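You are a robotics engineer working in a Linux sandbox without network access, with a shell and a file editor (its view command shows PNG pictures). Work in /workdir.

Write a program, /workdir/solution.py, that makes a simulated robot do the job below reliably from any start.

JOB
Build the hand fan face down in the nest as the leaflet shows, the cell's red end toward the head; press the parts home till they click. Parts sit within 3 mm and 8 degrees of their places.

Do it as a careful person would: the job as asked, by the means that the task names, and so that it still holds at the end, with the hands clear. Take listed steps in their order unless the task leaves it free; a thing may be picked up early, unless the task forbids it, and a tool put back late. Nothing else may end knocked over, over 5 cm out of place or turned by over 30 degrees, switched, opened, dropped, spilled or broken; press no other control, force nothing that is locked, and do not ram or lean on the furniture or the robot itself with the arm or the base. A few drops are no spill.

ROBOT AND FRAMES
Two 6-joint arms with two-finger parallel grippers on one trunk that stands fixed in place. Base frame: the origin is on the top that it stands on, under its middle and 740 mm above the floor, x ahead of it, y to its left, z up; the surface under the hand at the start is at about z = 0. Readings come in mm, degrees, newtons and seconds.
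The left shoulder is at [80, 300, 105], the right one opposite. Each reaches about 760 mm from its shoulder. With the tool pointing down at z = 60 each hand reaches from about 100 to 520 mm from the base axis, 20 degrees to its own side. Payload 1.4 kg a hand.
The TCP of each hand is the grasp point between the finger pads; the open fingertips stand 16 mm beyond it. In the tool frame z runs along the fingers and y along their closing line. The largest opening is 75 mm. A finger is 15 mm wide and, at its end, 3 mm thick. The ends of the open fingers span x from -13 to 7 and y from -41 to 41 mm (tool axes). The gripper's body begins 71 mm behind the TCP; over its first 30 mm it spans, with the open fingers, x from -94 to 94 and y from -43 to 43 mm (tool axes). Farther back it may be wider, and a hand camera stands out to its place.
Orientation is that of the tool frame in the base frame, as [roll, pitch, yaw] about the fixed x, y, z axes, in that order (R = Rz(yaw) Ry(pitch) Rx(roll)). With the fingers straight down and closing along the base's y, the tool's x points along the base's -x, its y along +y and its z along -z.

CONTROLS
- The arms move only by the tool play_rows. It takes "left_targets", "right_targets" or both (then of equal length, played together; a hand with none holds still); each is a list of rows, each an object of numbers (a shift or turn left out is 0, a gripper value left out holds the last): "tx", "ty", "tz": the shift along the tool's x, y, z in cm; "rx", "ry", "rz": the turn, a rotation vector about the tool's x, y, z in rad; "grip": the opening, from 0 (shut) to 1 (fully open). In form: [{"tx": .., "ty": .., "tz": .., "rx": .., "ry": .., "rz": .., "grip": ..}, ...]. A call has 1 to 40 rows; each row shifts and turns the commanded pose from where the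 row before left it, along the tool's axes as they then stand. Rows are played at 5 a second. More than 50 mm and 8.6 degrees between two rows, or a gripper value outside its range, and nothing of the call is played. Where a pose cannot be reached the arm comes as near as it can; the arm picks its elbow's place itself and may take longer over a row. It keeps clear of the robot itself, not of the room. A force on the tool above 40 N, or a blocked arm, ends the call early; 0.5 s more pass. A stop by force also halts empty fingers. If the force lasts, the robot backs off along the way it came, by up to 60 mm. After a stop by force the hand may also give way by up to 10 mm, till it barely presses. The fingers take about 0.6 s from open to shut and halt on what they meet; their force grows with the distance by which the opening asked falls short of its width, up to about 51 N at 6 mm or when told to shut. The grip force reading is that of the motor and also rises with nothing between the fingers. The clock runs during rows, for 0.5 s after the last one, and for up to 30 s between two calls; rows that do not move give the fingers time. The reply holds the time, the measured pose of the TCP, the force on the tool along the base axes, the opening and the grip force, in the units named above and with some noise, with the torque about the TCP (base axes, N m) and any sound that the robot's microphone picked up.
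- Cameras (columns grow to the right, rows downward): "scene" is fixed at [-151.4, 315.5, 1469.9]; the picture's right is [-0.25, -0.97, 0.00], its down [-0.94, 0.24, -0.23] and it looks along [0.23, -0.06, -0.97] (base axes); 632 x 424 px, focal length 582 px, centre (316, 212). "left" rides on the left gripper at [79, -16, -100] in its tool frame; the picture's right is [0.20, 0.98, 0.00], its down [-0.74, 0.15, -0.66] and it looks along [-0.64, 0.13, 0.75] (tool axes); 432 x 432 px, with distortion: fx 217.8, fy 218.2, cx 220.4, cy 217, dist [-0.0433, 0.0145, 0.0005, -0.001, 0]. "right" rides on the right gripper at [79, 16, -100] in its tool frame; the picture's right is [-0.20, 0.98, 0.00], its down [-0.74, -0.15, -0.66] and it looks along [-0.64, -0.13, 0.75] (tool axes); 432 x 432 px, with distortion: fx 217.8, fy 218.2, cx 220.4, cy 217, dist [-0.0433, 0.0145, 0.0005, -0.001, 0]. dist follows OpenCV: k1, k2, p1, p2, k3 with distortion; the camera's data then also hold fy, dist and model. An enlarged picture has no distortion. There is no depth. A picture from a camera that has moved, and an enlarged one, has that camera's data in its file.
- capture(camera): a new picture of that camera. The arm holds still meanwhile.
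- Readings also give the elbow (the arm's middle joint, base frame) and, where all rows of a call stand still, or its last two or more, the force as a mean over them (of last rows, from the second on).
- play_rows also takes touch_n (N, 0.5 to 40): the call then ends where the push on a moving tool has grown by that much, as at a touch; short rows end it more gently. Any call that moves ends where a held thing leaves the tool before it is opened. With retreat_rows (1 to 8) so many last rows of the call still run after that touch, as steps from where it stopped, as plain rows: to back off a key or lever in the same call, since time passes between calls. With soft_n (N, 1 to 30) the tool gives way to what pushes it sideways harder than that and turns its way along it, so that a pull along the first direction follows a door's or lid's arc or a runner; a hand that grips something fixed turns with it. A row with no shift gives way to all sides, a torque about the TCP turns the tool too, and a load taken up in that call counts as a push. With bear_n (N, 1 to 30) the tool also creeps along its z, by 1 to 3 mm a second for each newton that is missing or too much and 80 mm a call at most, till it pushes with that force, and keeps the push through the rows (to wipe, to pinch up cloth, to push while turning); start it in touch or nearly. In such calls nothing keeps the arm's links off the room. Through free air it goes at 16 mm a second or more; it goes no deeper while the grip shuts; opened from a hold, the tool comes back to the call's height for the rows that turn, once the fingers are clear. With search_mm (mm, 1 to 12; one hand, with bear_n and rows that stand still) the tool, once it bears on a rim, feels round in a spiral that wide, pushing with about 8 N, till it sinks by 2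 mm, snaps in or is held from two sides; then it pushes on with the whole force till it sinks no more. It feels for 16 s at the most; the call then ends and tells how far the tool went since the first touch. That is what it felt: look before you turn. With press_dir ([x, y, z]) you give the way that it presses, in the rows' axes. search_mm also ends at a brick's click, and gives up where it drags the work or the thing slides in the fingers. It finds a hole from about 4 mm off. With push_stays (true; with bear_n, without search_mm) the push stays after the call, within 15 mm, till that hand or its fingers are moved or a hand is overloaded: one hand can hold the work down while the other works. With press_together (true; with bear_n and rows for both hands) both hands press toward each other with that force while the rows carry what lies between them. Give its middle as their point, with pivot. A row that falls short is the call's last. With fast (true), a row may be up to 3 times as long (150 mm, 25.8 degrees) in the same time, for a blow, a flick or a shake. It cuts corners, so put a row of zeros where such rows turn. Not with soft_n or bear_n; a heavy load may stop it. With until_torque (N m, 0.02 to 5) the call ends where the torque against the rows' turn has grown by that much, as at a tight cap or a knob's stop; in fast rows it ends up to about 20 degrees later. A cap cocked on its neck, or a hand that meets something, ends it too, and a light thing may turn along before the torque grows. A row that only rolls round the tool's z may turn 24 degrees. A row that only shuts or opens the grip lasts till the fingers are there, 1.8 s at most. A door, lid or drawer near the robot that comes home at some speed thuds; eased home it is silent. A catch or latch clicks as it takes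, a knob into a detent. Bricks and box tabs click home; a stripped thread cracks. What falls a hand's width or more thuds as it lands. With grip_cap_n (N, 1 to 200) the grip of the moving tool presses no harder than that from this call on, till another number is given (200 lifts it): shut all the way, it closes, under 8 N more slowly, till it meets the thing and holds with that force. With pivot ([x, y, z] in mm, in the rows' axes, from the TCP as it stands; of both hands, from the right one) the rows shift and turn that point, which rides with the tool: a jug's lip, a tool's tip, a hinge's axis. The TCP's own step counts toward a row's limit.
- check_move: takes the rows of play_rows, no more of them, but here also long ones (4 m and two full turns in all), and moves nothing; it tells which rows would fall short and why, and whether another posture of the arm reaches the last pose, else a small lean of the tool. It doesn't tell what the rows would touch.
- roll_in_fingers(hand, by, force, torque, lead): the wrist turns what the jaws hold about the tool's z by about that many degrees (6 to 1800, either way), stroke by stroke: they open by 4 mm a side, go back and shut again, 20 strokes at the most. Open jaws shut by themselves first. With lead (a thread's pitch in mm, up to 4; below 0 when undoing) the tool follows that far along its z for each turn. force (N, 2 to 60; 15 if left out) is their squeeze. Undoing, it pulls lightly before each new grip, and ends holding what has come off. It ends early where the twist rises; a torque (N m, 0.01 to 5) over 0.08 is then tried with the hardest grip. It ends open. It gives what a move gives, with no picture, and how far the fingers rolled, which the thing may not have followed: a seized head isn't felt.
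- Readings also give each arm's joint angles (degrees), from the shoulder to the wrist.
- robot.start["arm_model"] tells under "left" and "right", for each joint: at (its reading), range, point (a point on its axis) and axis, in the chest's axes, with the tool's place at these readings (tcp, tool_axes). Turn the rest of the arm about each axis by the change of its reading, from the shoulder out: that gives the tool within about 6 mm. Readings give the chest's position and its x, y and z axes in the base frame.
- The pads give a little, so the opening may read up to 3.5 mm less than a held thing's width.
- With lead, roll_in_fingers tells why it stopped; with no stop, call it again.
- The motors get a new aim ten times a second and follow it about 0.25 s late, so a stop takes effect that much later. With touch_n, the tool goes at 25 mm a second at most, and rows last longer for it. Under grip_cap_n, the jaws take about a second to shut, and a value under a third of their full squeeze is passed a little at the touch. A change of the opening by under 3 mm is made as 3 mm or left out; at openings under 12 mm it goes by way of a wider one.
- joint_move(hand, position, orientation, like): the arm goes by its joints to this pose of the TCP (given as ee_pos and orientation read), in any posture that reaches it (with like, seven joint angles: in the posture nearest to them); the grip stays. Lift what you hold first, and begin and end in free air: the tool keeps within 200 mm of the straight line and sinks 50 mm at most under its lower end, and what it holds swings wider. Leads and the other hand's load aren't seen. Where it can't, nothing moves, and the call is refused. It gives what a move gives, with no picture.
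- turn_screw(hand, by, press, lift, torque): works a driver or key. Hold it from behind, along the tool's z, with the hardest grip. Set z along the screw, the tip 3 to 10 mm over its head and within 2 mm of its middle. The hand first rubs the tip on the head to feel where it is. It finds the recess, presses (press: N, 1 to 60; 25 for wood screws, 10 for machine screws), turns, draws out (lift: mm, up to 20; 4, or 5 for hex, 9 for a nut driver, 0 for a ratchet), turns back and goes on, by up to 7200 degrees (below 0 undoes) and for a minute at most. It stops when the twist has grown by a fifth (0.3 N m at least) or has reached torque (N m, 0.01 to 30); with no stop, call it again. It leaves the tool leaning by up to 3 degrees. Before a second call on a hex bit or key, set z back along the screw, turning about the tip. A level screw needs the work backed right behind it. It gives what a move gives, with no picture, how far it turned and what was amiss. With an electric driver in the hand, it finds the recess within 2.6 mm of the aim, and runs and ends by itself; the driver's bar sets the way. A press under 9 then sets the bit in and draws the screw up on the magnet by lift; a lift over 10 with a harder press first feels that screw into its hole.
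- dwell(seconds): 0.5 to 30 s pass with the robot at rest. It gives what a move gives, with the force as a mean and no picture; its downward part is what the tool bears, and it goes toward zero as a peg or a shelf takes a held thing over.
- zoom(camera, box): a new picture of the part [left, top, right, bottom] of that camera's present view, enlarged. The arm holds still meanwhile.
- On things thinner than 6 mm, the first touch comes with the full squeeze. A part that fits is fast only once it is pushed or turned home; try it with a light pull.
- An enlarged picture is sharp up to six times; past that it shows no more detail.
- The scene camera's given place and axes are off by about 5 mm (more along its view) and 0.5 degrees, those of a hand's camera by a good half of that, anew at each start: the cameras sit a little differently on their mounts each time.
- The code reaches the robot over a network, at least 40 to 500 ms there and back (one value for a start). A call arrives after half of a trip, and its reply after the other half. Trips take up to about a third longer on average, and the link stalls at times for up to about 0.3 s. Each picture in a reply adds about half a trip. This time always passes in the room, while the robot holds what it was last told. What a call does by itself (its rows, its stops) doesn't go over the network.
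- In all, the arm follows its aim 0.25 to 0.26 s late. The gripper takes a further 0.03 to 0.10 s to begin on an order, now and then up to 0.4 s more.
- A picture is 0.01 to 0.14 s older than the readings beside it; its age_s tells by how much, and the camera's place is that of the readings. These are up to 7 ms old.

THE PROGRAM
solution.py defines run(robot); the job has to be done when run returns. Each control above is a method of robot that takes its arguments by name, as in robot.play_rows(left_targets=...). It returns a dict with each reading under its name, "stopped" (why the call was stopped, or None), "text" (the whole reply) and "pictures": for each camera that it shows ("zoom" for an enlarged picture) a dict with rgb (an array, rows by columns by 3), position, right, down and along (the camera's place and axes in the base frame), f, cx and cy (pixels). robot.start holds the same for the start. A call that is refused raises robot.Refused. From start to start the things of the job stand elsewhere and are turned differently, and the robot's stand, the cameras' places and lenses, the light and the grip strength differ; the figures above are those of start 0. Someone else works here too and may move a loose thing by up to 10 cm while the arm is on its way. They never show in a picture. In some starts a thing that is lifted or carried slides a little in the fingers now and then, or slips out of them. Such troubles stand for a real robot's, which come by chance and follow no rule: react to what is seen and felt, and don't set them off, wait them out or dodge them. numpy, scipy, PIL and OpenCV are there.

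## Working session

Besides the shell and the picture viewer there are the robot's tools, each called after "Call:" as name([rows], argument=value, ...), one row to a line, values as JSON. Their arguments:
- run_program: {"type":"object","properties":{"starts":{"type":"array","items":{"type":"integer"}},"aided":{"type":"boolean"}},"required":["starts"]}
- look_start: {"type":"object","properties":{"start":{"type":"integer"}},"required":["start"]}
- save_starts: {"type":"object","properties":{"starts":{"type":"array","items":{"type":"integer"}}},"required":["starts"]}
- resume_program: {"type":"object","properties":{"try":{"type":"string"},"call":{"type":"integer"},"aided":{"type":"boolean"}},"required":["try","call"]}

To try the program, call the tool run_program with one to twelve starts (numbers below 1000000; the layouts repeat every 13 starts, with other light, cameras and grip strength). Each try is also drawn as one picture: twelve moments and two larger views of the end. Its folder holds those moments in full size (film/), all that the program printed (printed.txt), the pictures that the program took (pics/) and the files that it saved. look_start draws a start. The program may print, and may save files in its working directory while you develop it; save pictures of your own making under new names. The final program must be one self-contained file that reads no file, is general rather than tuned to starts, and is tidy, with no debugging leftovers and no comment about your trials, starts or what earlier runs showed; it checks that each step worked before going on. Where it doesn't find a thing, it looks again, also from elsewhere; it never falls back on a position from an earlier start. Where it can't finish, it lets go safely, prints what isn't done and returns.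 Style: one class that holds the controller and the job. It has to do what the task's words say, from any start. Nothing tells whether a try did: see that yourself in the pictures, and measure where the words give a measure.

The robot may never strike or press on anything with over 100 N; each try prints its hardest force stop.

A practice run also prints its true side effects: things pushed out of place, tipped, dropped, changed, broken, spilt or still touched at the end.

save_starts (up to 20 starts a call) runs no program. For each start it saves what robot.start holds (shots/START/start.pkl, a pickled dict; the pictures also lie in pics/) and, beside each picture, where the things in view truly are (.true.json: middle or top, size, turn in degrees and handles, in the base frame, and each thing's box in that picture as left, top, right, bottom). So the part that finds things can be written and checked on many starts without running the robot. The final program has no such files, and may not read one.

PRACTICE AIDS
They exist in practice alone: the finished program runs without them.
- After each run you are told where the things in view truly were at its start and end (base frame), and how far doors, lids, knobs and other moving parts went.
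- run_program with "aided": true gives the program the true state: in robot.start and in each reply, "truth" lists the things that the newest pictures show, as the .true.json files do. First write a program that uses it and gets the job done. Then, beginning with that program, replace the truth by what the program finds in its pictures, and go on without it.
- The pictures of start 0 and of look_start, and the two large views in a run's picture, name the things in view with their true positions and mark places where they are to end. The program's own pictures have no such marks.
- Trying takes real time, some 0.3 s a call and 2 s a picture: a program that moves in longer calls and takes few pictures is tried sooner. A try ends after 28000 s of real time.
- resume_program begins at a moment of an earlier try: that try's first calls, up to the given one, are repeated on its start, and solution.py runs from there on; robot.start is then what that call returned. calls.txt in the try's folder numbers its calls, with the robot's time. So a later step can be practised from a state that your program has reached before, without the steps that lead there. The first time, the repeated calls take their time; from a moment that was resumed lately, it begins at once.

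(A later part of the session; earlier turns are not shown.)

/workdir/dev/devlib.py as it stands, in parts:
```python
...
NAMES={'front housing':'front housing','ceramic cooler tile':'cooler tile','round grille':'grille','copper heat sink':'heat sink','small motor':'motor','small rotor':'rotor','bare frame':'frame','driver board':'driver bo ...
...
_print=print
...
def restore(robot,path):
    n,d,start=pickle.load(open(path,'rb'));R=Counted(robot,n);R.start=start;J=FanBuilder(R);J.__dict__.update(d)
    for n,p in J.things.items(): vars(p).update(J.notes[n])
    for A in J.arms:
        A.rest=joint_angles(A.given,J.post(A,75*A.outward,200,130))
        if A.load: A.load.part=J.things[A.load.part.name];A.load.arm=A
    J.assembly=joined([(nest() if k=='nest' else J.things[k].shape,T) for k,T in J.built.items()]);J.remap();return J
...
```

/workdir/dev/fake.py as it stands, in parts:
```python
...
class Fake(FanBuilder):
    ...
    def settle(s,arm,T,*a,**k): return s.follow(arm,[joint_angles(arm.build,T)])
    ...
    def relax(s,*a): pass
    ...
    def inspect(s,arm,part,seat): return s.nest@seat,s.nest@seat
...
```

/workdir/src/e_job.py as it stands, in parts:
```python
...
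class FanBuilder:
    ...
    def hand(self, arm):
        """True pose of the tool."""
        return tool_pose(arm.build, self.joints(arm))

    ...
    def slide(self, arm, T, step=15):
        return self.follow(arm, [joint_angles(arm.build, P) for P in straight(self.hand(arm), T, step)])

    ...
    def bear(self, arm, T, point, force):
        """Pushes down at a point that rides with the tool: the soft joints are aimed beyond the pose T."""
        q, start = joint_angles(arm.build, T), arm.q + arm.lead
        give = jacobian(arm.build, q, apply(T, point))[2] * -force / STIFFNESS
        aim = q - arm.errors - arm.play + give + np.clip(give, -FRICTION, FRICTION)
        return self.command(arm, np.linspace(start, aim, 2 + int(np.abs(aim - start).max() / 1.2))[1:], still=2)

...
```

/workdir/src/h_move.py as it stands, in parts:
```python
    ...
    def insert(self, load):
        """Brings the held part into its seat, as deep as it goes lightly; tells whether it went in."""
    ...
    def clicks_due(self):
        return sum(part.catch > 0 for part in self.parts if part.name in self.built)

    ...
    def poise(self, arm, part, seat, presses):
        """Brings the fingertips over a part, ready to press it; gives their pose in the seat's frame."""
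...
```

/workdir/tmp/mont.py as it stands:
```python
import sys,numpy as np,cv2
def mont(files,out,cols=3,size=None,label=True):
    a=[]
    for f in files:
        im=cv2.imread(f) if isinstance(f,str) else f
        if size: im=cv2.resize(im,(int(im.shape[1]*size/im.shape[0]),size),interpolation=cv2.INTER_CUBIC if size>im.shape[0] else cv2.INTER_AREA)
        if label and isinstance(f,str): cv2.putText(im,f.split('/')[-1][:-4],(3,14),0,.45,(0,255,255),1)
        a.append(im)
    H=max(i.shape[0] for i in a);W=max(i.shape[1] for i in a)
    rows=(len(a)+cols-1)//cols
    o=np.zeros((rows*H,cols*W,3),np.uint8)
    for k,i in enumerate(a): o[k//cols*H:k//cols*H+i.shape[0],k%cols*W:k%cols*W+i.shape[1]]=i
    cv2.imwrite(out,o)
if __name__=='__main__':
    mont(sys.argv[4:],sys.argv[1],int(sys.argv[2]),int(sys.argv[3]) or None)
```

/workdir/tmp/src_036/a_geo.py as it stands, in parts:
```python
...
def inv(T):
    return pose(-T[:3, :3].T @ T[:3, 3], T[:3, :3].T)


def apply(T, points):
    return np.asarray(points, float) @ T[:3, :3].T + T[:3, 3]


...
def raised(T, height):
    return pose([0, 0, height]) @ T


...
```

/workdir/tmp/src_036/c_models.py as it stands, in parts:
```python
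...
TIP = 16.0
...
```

View /workdir/tmp/m.png

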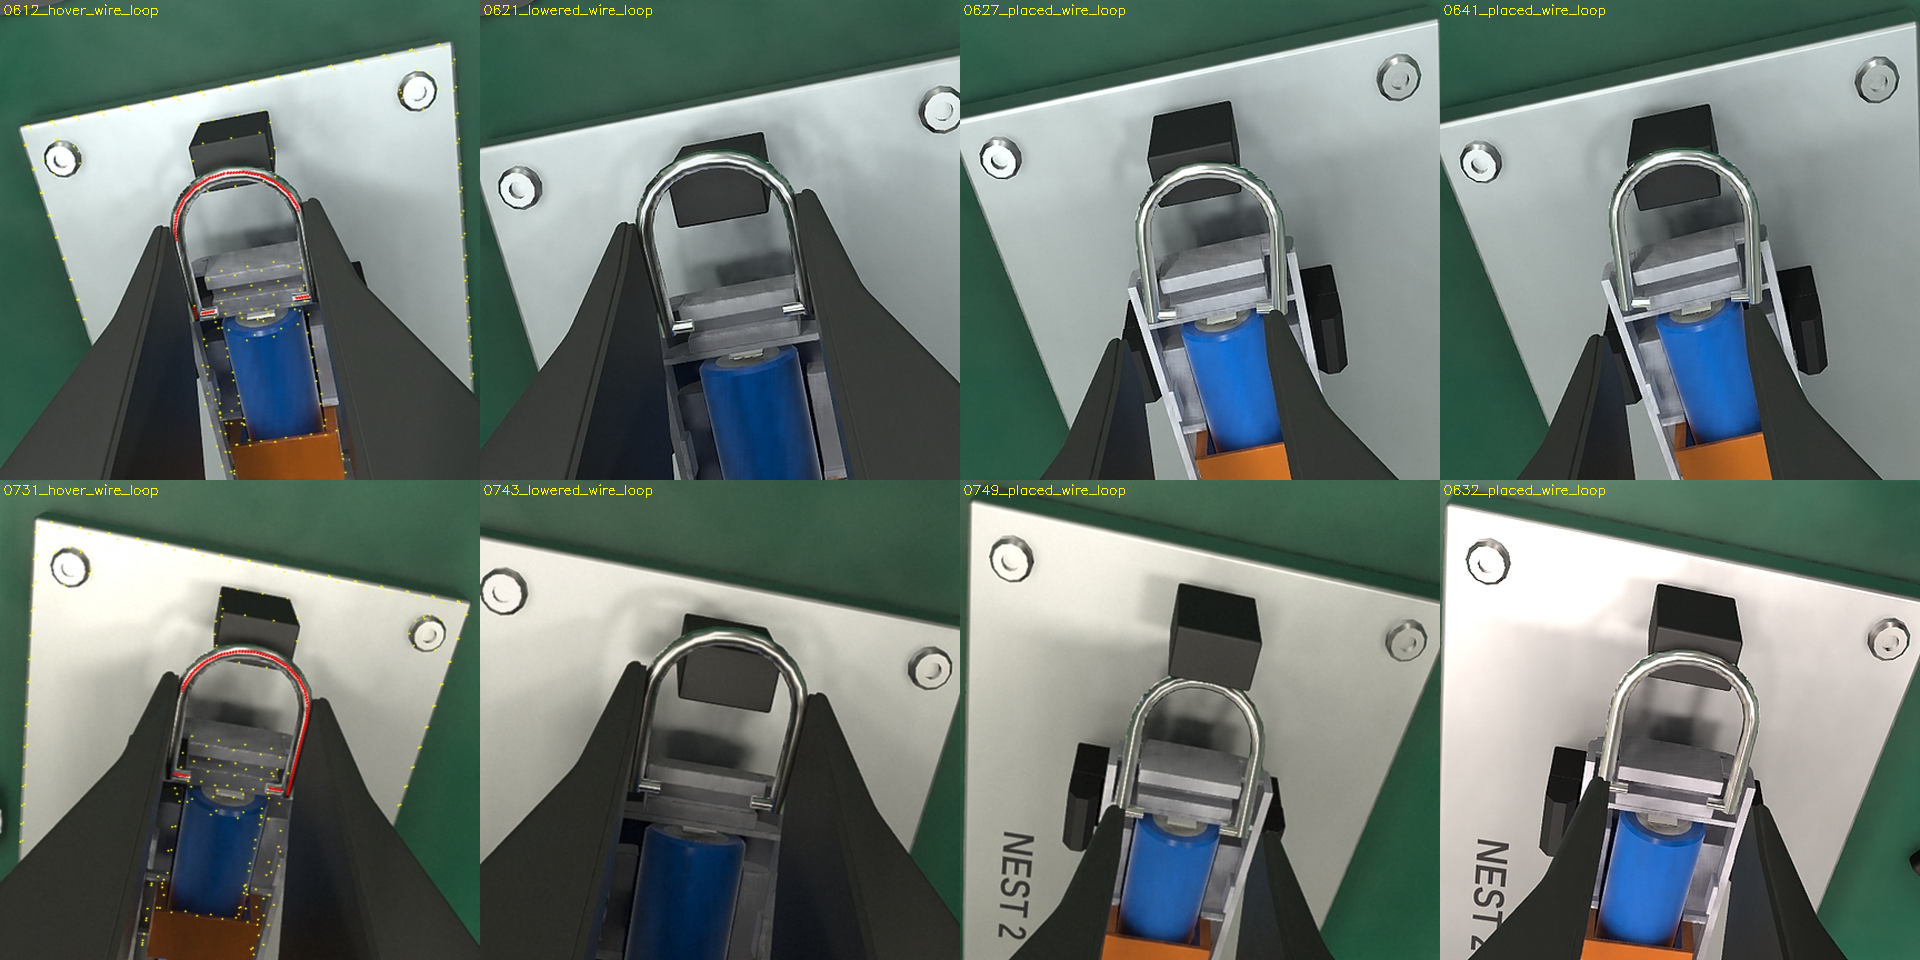

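```bash
cd /workdir; python3 tmp/mont.py tmp/m.png 3 632 runs/005_start3/pics/00[4-9]_zoom.png; ls runs/039_start26/*.pk | tail -4; grep -n -B1 -A3 'lowered \[-0.29 -2.13' runs/039_start26/log.txt | head; ls runs/039_start26/my | grep wire
```

```text
runs/039_start26/cp_0517_over_cell_clamp.pk
runs/039_start26/cp_0550_built_cell_clamp.pk
runs/039_start26/cp_0562_over_wire_loop.pk
runs/039_start26/cp_0644_trouble.pk
464-  slid [-0.19 -0.81  2.57]
465:  lowered [-0.29 -2.13  2.39] [ 0.  -0.4  7.9]
466-  nest [-0.21  0.54  0.16 -0.01  0.01 -0.11] 0.46
467-  work [ 0.11  0.11  0.01 -0.   -0.    0.09] 0.29
468-  visual gap [-3.38  0.77  1.34] encoder [-3.17  0.57  1.45] yaw 0.2 0.26
0553_sight_wire_loop.json
0553_sight_wire_loop.png
0561_held_wire_loop.json
0561_held_wire_loop.png
0563_hover_wire_loop.json
0563_hover_wire_loop.png
0565_hover_wire_loop.json
0565_hover_wire_loop.png
0571_lowered_wire_loop.json
0571_lowered_wire_loop.png
0577_placed_wire_loop.json
0577_placed_wire_loop.png
0596_placed_wire_loop.json
0596_placed_wire_loop.png
0613_placed_wire_loop.json
0613_placed_wire_loop.png
0632_placed_wire_loop.json
0632_placed_wire_loop.png
```

View /workdir/tmp/m.png

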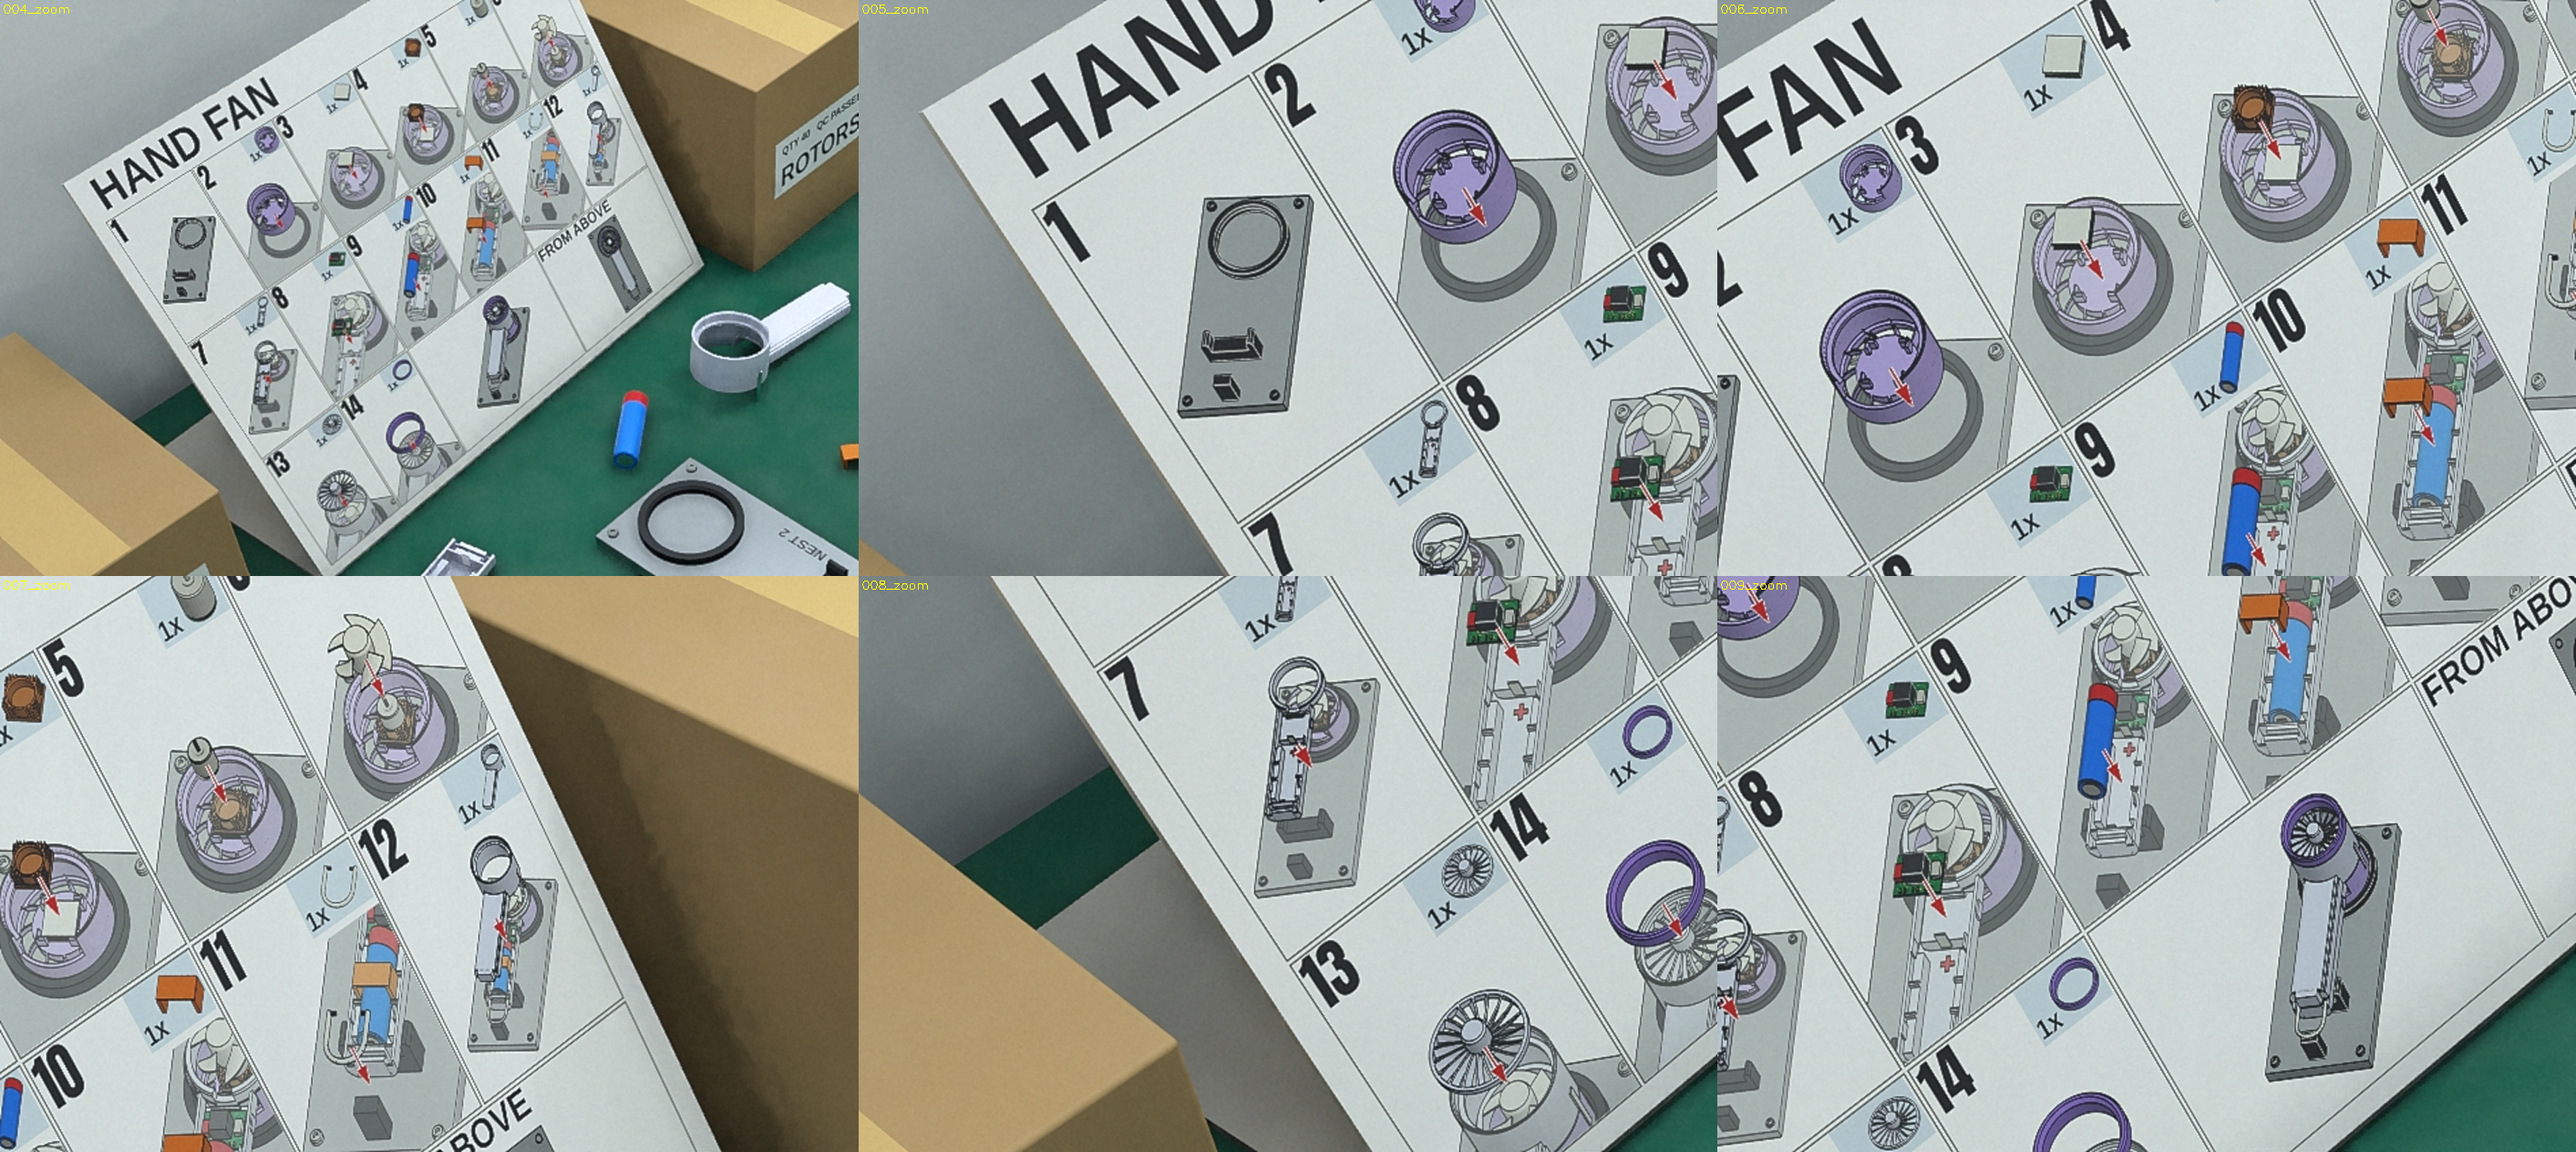

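```bash
cd /workdir; cat > tmp/body.py <<'E'
def run(robot):
    J=restore(robot,'/workdir/runs/039_start26/cp_0562_over_wire_loop.pk')
    arm=next(a for a in J.arms if a.load);way=arm.load;part=way.part
    def tell(tag):
        X=apply(inv(J.hand(arm)@arm.mount),apply(J.nest,[0,-70,30]))
        r=robot.capture(camera='scene');t={NAMES.get(x['name'],x['name']):x for x in r['truth']}
        r=robot.capture(camera=arm.side);t|={NAMES.get(x['name'],x['name']):x for x in r['truth']}
        _print(tag,'tip',apply(inv(J.nest)@J.hand(arm),[0,0,TIP]).round(1),'F',arm.force,[(n[-5:],t[n]['centre'],t[n].get('foot_top_z')) for n in ('front housing','bare frame','frame','wire loop') if n in t],'clicks',J.clicks-J.clicks_due())
    J.insert(way);tell('inserted')
    press=J.poise(arm,part,way.seat,part.presses[0]);seat,T=J.inspect(arm,part,way.seat)
    goal=raised(seat,1)@press
    J.slide(arm,raised(goal,5),5);J.settle(arm,raised(goal,5),within=(1,.5,.5,2));J.slide(arm,goal,3);tell('touch')
    for f in range(4,30,5):
        J.bear(arm,goal,(0,0,TIP),f);tell(f)
        if J.clicks>J.clicks_due(): break
    J.relax(arm);J.slide(arm,raised(J.hand(arm),18),8);tell('off')
E
./mk tmp/body.py
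```

```text
built
```

Call:
resume_program(try="039_start26", call=562, aided=true)

```text
start 26: the program ran to its end; ended at 755 s after 42 calls; force stops 0; side effects: none; picture: runs/040_start26/film.png
truly, at the start (base frame, mm): front housing middle [170.0, 53.0, 13.0], turned 150.0 degrees; ceramic cooler tile middle [232.0, 416.0, 16.0], turned -123.0 degrees; round grille middle [347.0, -78.0, 6.0], turned -148.0 degrees; copper heat sink middle [240.0, 85.0, 5.0], turned -90.0 degrees; small motor middle [113.0, 460.0, 8.0], turned 155.0 degrees; small rotor middle [300.0, 564.0, 8.0], turned 158.0 degrees; bare frame middle [156.0, 598.0, 9.0], turned 15.0 degrees; driver board middle [204.0, 374.0, 19.0], turned -123.0 degrees; banded cell middle [186.0, -61.0, 9.0], turned -150.0 degrees; cell clamp middle [383.0, 266.0, 6.0], turned -99.0 degrees; open back shell middle [348.0, 109.0, 17.0], turned 19.0 degrees; trim ring middle [9.0, 130.0, 5.0], turned -63.0 degrees; hand fan leaflet middle [548.0, 235.0, 133.0], turned -87.0 degrees; carton of trim rings middle [549.0, -295.0, 55.0], turned -88.0 degrees; parts pallet middle [204.0, 374.0, 8.0], turned -123.0 degrees; carton of rotors middle [543.0, -105.0, 85.0], turned -89.0 degrees
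truly, at the end (base frame, mm): front housing middle [282.0, 225.0, 23.0], turned -90.0 degrees; round grille middle [347.0, -78.0, 6.0], turned -148.0 degrees; copper heat sink middle [282.0, 225.0, 24.0], turned -2.0 degrees; small motor middle [282.0, 225.0, 34.0], turned 64.0 degrees; small rotor middle [282.0, 225.0, 46.0], turned 73.0 degrees; bare frame middle [231.0, 225.0, 32.0], turned -90.0 degrees; driver board middle [241.0, 225.0, 37.0], turned -90.0 degrees; banded cell middle [196.0, 225.0, 34.0], turned -91.0 degrees; cell clamp middle [197.0, 225.0, 39.0], turned 91.0 degrees; wire loop middle [142.0, 225.0, 35.0], turned -89.0 degrees; open back shell middle [348.0, 109.0, 17.0], turned 19.0 degrees; trim ring middle [9.0, 130.0, 5.0], turned -63.0 degrees; parts pallet middle [204.0, 374.0, 8.0], turned -123.0 degrees; hand fan leaflet middle [548.0, 235.0, 133.0], turned -87.0 degrees; carton of drums middle [543.0, -525.0, 55.0], turned -92.0 degrees
inserted tip [  -1.1 -144.2   42.9] F [ 0.5 -1.3 -1.3] [('using', [283.0, 225.0, 23.0], [10.0, 36.0]), ('frame', [231.0, 225.0, 32.0], [23.0, 40.0]), (' loop', [143.0, 225.0, 35.0], [31.0, 39.0])] clicks 0
touch tip [   0.4 -134.3   37.6] F [ 1.1 -0.8  1.1] [('using', [283.0, 225.0, 23.0], [10.0, 36.0]), ('frame', [231.0, 225.0, 32.0], [23.0, 40.0]), (' loop', [143.0, 225.0, 35.0], [31.0, 39.0])] clicks 0
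4 tip [  -0.1 -134.1   36.8] F [ 0.4 -0.5  6.4] [('using', [283.0, 225.0, 23.0], [10.0, 36.0]), ('frame', [231.0, 225.0, 32.0], [23.0, 40.0]), (' loop', [143.0, 225.0, 35.0], [31.0, 38.0])] clicks 0
9 tip [  -0.5 -134.    36.1] F [-0.2 -0.7 11.5] [('using', [283.0, 225.0, 25.0], [11.0, 38.0]), ('frame', [231.0, 225.0, 32.0], [22.0, 42.0]), (' loop', [143.0, 225.0, 35.0], [31.0, 38.0])] clicks 0
14 tip [  -1.  -134.4   35.2] F [-0.2 -0.8 15.3] [('using', [283.0, 225.0, 26.0], [12.0, 40.0]), ('frame', [231.0, 225.0, 33.0], [22.0, 44.0]), (' loop', [143.0, 225.0, 35.0], [31.0, 38.0])] clicks 0
19 tip [  -1.  -134.7   34.6] F [-0.2 -0.2 19.5] [('using', [283.0, 225.0, 29.0], [14.0, 44.0]), ('frame', [231.0, 225.0, 35.0], [22.0, 48.0]), (' loop', [143.0, 225.0, 35.0], [31.0, 38.0])] clicks 0
24 tip [  -0.9 -135.3   34.2] F [-0.9  0.6 24.3] [('using', [283.0, 225.0, 32.0], [17.0, 48.0]), ('frame', [231.0, 225.0, 37.0], [21.0, 52.0]), (' loop', [143.0, 225.0, 34.0], [31.0, 38.0])] clicks 0
29 tip [  -2.3 -136.2   32.6] F [-1.  -0.5 27.6] [('using', [283.0, 225.0, 34.0], [18.0, 50.0]), ('frame', [231.0, 225.0, 38.0], [21.0, 54.0]), (' loop', [143.0, 225.0, 34.0], [31.0, 37.0])] clicks 0
off tip [  -0.1 -132.5   52.6] F [ 0.3  0.  -1.4] [('using', [282.0, 225.0, 23.0], [10.0, 36.0]), ('frame', [231.0, 225.0, 32.0], [23.0, 40.0]), (' loop', [142.0, 225.0, 35.0], [32.0, 38.0])] clicks 0
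```

```bash
cd /workdir
for s in 30 32 36 35 29; do echo "## $s"; sed -n '/^plan cell clamp.*direct/,/built cell clamp/p' runs/039_start$s/log.txt | grep -E 'placed|push|heard|lowered|visual|TROUB|SLID|grip|dipped' | head -22 | cut -c1-130; done; for s in 32 36; do grep -n -E 'heard|built' runs/039_start$s/log.txt | tail -16 | cut -c1-60; done
```

```text
## 30
  grip 23.8 25 off [-0.11  0.3   0.17] [0.39 0.4  0.09]
  start [0.17 0.62 5.85] dipped [-0.96 -1.28  1.06]
  lowered [-0.96 -0.87  0.66] [0.4 0.2 1.4]
  visual gap [-0.34  1.01  0.67] encoder [-0.76  0.93  0.51] yaw 0.3 0.65
  placed [ 0.04 -0.   -0.63 -2.19  0.83  0.53] 0.59 55.0 0.56 60.04 
  push 24 [-1.29 -0.04 -0.3 ] [-0.5  0.8 28.1]
  placed [ 0.04  0.   -0.63 -3.55  0.73  0.45] 0.6 57.71 0.56 59.72 
  push 29 [-0.09  1.55 -4.11] [ 1.9 -1.6 32.3]
  placed [0.43 0.13 1.25 0.68 0.58 2.51] 0.49 46.13 0.58 59.3 
  #659  heard: snap
  push 24 [ 0.71 -1.38 -3.02] [ 0.2  0.6 24.9]
## 32
  grip 23.7 25 off [ 0.46 -0.02  0.19] [0.17 0.48 0.17]
  start [0.54 0.84 5.84] dipped [-0.01  0.09  1.89]
  lowered [-0.21 -0.16  0.66] [-0.5  0.8  3.8]
  visual gap [-0.45 -0.31  0.77] encoder [-0.45  0.26  0.65] yaw -0.2 0.71
  placed [ 1.13 -0.35 -0.19 -3.82  0.68  0.45] 0.6 64.71 0.62 69.54 
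  push 24 [-0.44  0.19 -0.76] [ 1.4 -1.3 27.7]
  placed [ 1.09 -0.31 -0.23 -4.04  0.71  0.43] 0.6 64.69 0.62 68.73 
  push 29 [ 1.1   1.25 -2.18] [ 3.1 -0.4 31.9]
  placed [ 1.08 -0.29 -0.06 -4.17  0.61  0.35] 0.59 63.57 0.62 68.26 
  push 29 [-1.16  1.23 -2.08] [ 1.4 -0.3 32.4]
  placed [ 1.08 -0.28 -0.12 -4.39  0.64  0.23] 0.6 65.89 0.62 69.0 
## 36
  grip 23.8 25 off [0.08 0.2  0.33] [0.09 0.41 0.23]
  start [0.65 0.72 5.77] dipped [-0.28 -0.05  1.95]
  lowered [-1.08 -0.6  -1.02] [-1.9  0.7  2.1]
  visual gap [-1.33  0.65 -0.67] encoder [-0.62  0.5  -1.13] yaw -0.1 0.72
  placed [ -0.58  -3.96   0.51 -17.68   0.24  -0.74] 0.47 41.56 0.72 81.47 ASKEW
  grip 24.1 25 off [ 0.3  -0.28  1.19] [-0.1  -1.01  1.52]
  start [ 0.33 -0.96  6.04] dipped [-0.95 -1.74  1.89]
  lowered [-0.63 -1.75  1.79] [-0.1  0.3  4.1]
  visual gap [-2.29  0.03  1.71] encoder [-1.71  0.6   1.58] yaw -0.0 0.6
  placed [  1.09  -2.     0.31 -14.16   0.06   0.35] 0.49 42.92 0.68 79.35 ASKEW
  push 24 [-2.03  0.27 -0.84] [ 1.2 -1.8 28.6]
  placed [  1.07  -1.87   0.17 -14.01  -0.02   0.07] 0.53 45.55 0.69 80.07 ASKEW
  push 29 [-1.53  1.07 -0.59] [ 1.7 -0.5 33.9]
  placed [ 1.2  -0.45 -1.07 -4.84  0.63  0.28] 0.64 64.47 0.64 72.11 
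  push 29 [-0.56  0.52 -1.24] [ 2.7 -0.7 33.6]
  placed [ 1.25 -0.45 -0.66 -4.7   0.08  0.3 ] 0.61 65.63 0.64 72.42 
## 35
  grip 23.8 25 off [-0.08 -0.24 -0.2 ] [-0.29 -0.54  0.6 ]
  start [0.48 0.46 5.29] dipped [0.03 0.72 1.27]
  lowered [-0.28  0.61 -0.64] [-1.2 -0.1  3.9]
  visual gap [ 0.98  0.42 -0.28] encoder [ 0.36  0.35 -0.4 ] yaw 0.6 0.72
  placed [ 0.24  0.02  0.94 -0.43  0.6   0.4 ] 0.64 74.81 0.63 72.61 
  #518  heard: snap
  push 14 [ 1.11 -0.02 -1.15] [ 1.   0.7 16. ]
## 29
  grip 23.8 25 off [0.03 0.13 0.22] [ 2.01 -0.48  1.51]
  start [-0.64  0.5   4.96] dipped [ 0.39 -0.25  1.27]
  lowered [ 0.45 -0.32  0.66] [-0.8 -1.7  4.7]
  visual gap [ 0.52 -0.12 -0.06] encoder [ 0.39 -0.32  0.45] yaw 0.1 0.72
  placed [-0.08  0.02  1.51 -0.57 -0.01  1.71] 0.6 68.44 0.59 68.13 
  #559  heard: snap
  push 19 [-0.47 -1.2  -2.14] [ 0.6 -1.4 20.6]
339:== checkpoint 399 built driver board t 1045 cpu 84
412:  #465  heard: snap
414:== checkpoint 467 built cell t 1170 cpu 91
466:== checkpoint 540 built cell clamp t 1309 cpu 100
503:  #589  heard: snap
505:== checkpoint 591 built wire loop t 1416 cpu 107
555:  #654  heard: snap
557:  #656  heard: pop
558:  #657  heard: snap
562:== checkpoint 659 built back shell t 1587 cpu 118
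585:  #680  heard: pop
597:== checkpoint 690 built grille t 1650 cpu 124
632:  #731  heard: snap, snap
634:  #733  heard: pop
635:== checkpoint 733 built trim ring t 1741 cpu 131
636:The fan is built.
335:== checkpoint 425 built driver board t 1143 cpu 83
383:  #481  heard: snap
385:== checkpoint 483 built cell t 1260 cpu 88
464:== checkpoint 584 built cell clamp t 1518 cpu 104
506:  #635  heard: snap
508:== checkpoint 637 built wire loop t 1627 cpu 112
561:  #704  heard: snap
563:  #706  heard: pop
564:  #707  heard: snap
568:== checkpoint 709 built back shell t 1803 cpu 121
593:  #732  heard: pop
606:== checkpoint 743 built grille t 1878 cpu 126
662:  #809  heard: snap, snap
664:  #811  heard: pop
665:== checkpoint 811 built trim ring t 2055 cpu 136
666:The fan is built.
```

```bash
cd /workdir; f() { ls runs/039_start$1/my/*placed_cell_clamp.png | sed -n "$2p"; }; python3 tmp/mont.py tmp/m.png 4 480 $(f 35 1) $(f 32 1) $(f 30 1) $(f 30 3) $(f 36 1) $(f 36 2) $(f 36 5) $(ls runs/039_start32/my/*placed_wire_loop.png | head -1)
```

```text
(no output)
```

View /workdir/tmp/m.png

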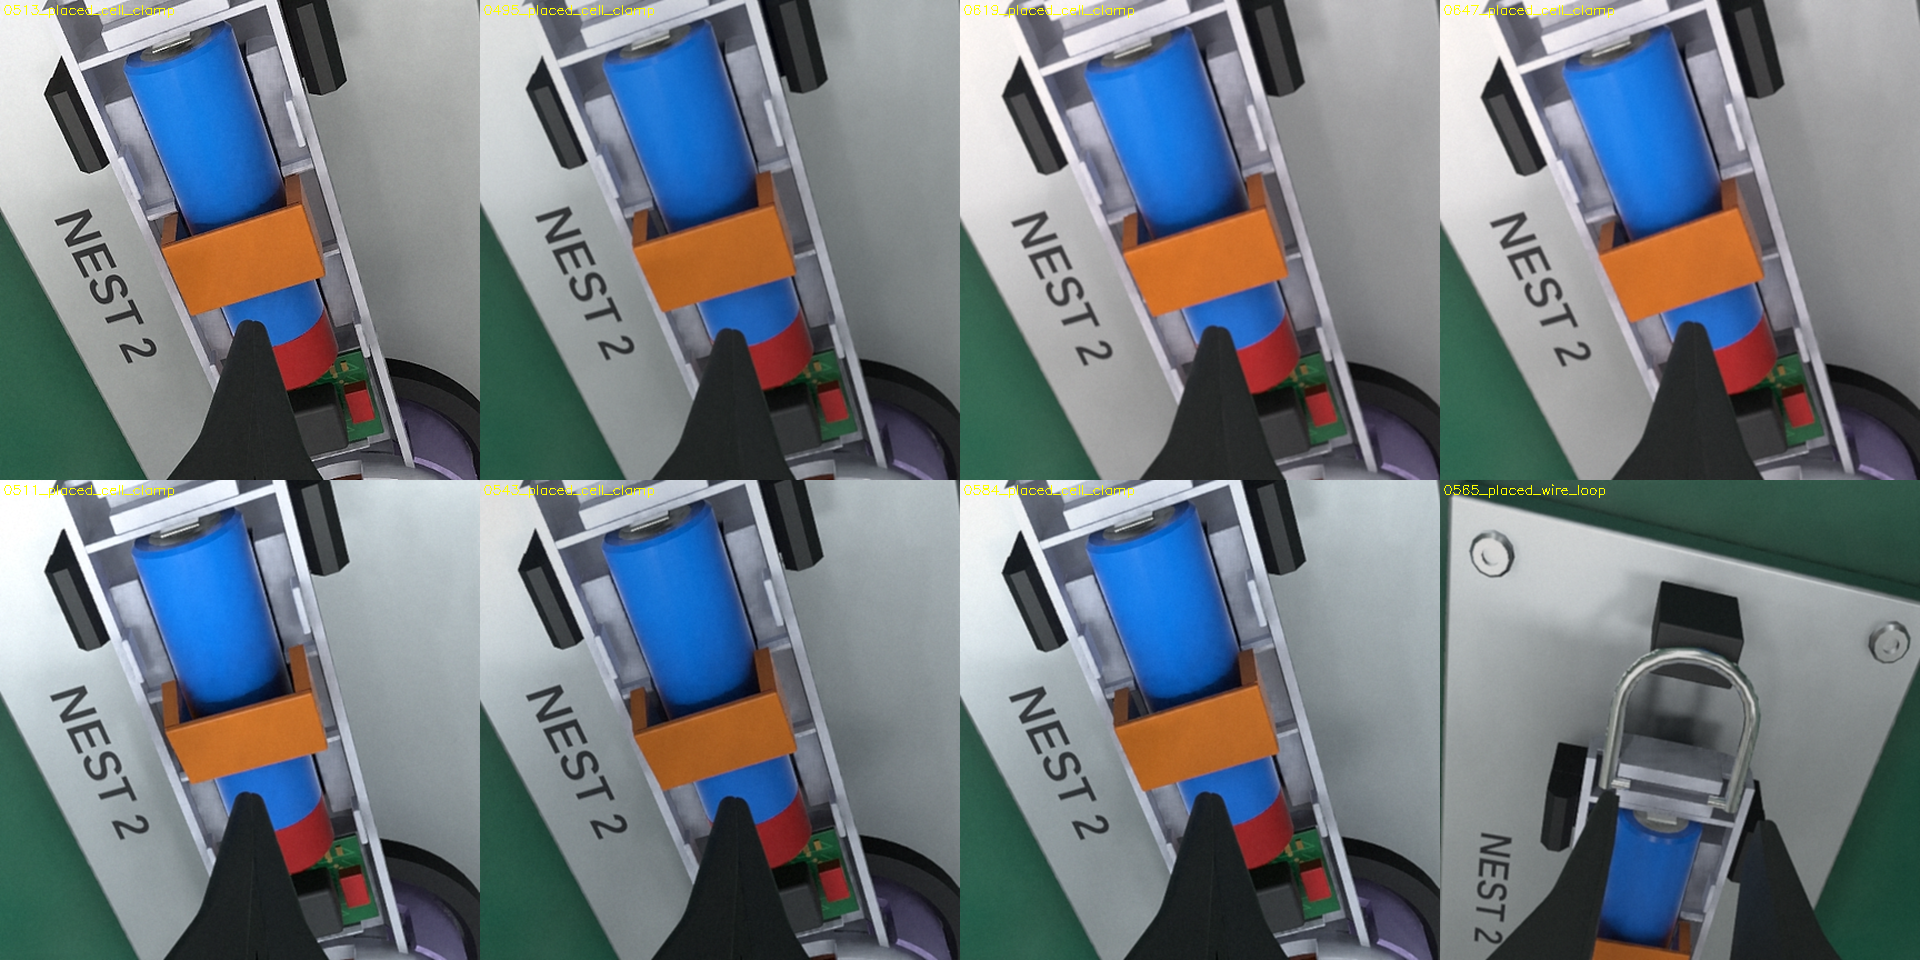

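```bash
cd /workdir; g() { sed -n "/$2/,/$3/p" runs/039_start$1/log.txt | grep -E 'plan|sight|placed|push|heard|lowered|visual|TROUB|SLID|grip|dipped' | head -$4 | cut -c1-130; }; echo 31; g 31 '^plan cell left direct 0.9' 'built cell' 24;  g 31 '^plan motor left direct' 'built motor' 14; grep -h ASKEW runs/039_start{25,27,33}/log.txt; echo 34; g 34 '^plan front' 'TROUBLE' 14; grep 'in hand' runs/039_start34/log.txt | head -4; grep -E 'found front|errors|mount' runs/039_start34/log.txt
```

```text
31
plan cell left direct 0.91 0
  sight [-0.12 -0.24 -0.8  -0.11 -0.07  0.16] 0.78 r 279.97 free z -0.81
  grip 16.8 18 off [-0.17 -0.26  0.02] [-0.27 -0.26  0.02]
  start [ 0.77  0.82 15.49] dipped [-0.16 -0.24 11.28]
  start [-0.11  0.06 12.61] dipped [-0.1  -0.51 10.66]
  lowered [ 0.2  -1.1   4.26] [0.2 0.5 8.2]
  visual gap [-1.38  0.37  4.11] encoder [-1.18  0.12  4.06] yaw -0.2 0.46
  placed [  0.07  -0.91   5.02 -10.     1.57   0.37] 0.45 41.87 0.71 100.0 ASKEW
  push 24 [-0.99  0.49 -0.74] [ 2.4  0.4 28.1]
  placed [ 0.21 -0.79  3.64 -9.09  0.79  0.24] 0.45 41.44 0.66 85.75 ASKEW
  push 29 [-0.59  0.3  -1.63] [ 2.2 -0.9 32.6]
  placed [ 0.25 -0.92  3.73 -9.26  0.58  0.28] 0.45 41.56 0.66 85.83 ASKEW
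  push 29 [-1.42  1.42 -1.53] [ 0.4 -0.8 31.7]
  placed [ 0.18 -0.74  3.56 -9.07  0.63  0.09] 0.46 43.74 0.67 88.98 ASKEW
  grip 16.8 18 off [-0.65 -0.64  1.07] [-0.45 -1.33  1.07]
  start [ 0.7   0.65 15.62] dipped [-0.51 -0.78  9.84]
  start [ 0.74  0.6  12.36] dipped [ 0.34 -0.18  9.85]
  lowered [-0.16 -0.62  3.89] [0.8 0.2 9.3]
  visual gap [ 0.38 -0.01  3.46] encoder [-0.93  0.29  3.33] yaw -0.4 0.46
  placed [  0.61  -0.96   4.85 -10.26   1.55   0.06] 0.36 22.8 0.71 99.5 ASKEW
  push 24 [-0.11  0.73 -0.75] [ 0.5 -0.7 26.8]
  placed [ 0.16 -1.88  5.36 -9.95  1.03  0.1 ] 0.45 39.91 0.63 83.52 ASKEW
  push 29 [-1.02  0.56 -2.82] [ 0.8  0.6 30.4]
  placed [ 0.29 -1.13  4.16 -9.46  0.19  0.07] 0.45 40.9 0.65 85.08 ASKEW
plan motor left direct 0.99 0
  sight [ 1.4  -2.42 -0.61 -0.23  0.1   1.26] 0.63 r 275.53 free z -1.56
  grip 13.6 15 off [-0.08 -0.15 -0.3 ] [-0.28 -0.24 -0.2 ]
  start [ 0.67 -0.25  7.77] dipped [ 0.57 -0.2   5.95]
  lowered [-0.57 -0.42  0.95] [-1.8  0.3  2.2]
  visual gap [-0.04  0.29  0.87] encoder [-0.24 -0.09  0.6 ] yaw 0.2 0.55
  placed [-3.48  0.64  8.32  1.76 -1.98 -0.64] 0.43 17.12 0.59 45.46 ASKEW
  grip 13.6 15 off [-0.23 -0.34 -0.29] [-0.23 -0.24 -0.18]
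TROUBLE the motor slipped out of the fingers
plan motor left direct 1 0
  placed [-0.08  0.27  0.24  0.04  0.83 -0.28] 0.57 26.91 0.57 40.76 
  #312  heard: snap
  push 14 [-0.34 -0.92 -0.33] [ 1.3 -0.3 19. ]
  placed [ 0.53  0.92  1.96  0.31 -0.26  0.28] 0.39 75.73 0.54 153.24 ASKEW
  placed [ 0.19 -1.05  2.14 -0.18 -0.13 -0.6 ] 0.45 103.36 0.6 191.99 ASKEW
  placed [-0.39 -1.4   2.17  0.   -0.    0.02] 0.43 93.03 0.59 175.19 ASKEW
34
plan front housing left direct 0.28 15
  sight [-2.16  0.13 -1.27 -0.28 -0.14  0.02] 0.54 r 212.28 free z -1.5
  grip 58.0 59 off [ 0.27  0.42 -0.51] [ 0.47  0.12 -0.9 ]
  start [0.29 0.63 9.22] dipped [0.54 0.2  7.95]
  lowered [-0.48 -0.3   6.59] [-1.4  0.3  5.9]
  visual gap [-2.96  1.17  6.66] encoder [-2.56  0.46  6.17] yaw 0.2 0.23
  start [-0.23  0.77  9.69] dipped [-0.13  0.67  9.19]
  lowered [0.13 0.09 7.17] [-0.7 -0.2  6.5]
  visual gap [-2.71  0.89  7.12] encoder [-2.56  0.42  6.94] yaw 0.6 0.23
  start [ 0.07  0.96 10.53] dipped [0.26 0.16 7.78]
  lowered [0.11 0.14 7.48] [-0.9  1.1  4.4]
  visual gap [-3.38  0.12  7.45] encoder [-2.38  0.28  7.41] yaw 0.7 0.25
  start [ 0.6   0.95 10.43] dipped [0.5  0.11 7.9 ]
  lowered [0.25 0.14 7.63] [-1.8  0.8  2.8]
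  in hand [0. 0. 0. 0. 0. 0.] 0.19 -83.35 0.2 -78.84 
  in hand [0. 0. 0. 0. 0. 0.] 0.25 10.78 0.27 43.76 
  in hand [0. 0. 0. 0. 0. 0.] 0.25 9.16 0.26 27.21 
  in hand [0. 0. 0. 0. 0. 0.] 0.24 -4.3 0.26 21.22 
mount left [ 0.25 -0.01  5.29  0.   -0.    0.  ] 0.1
left errors [-0.    0.45  0.19 -0.46  1.6  -0.09] flange [ 1.83 -3.69 -0.34] stand [ 60.   300.1   -3.77] sights 8
mount right [-0.87 -2.06 -0.14 -0.   -0.    0.01] 0.62
right errors [-0.75  0.47 -0.49  1.8   0.02 -1.22] flange [ 0.28  0.25 -1.88] stand [  60.5  -300.92   -2.44] sights 16
found front housing [97.02 90.57  0.  ] -4 2.11
```

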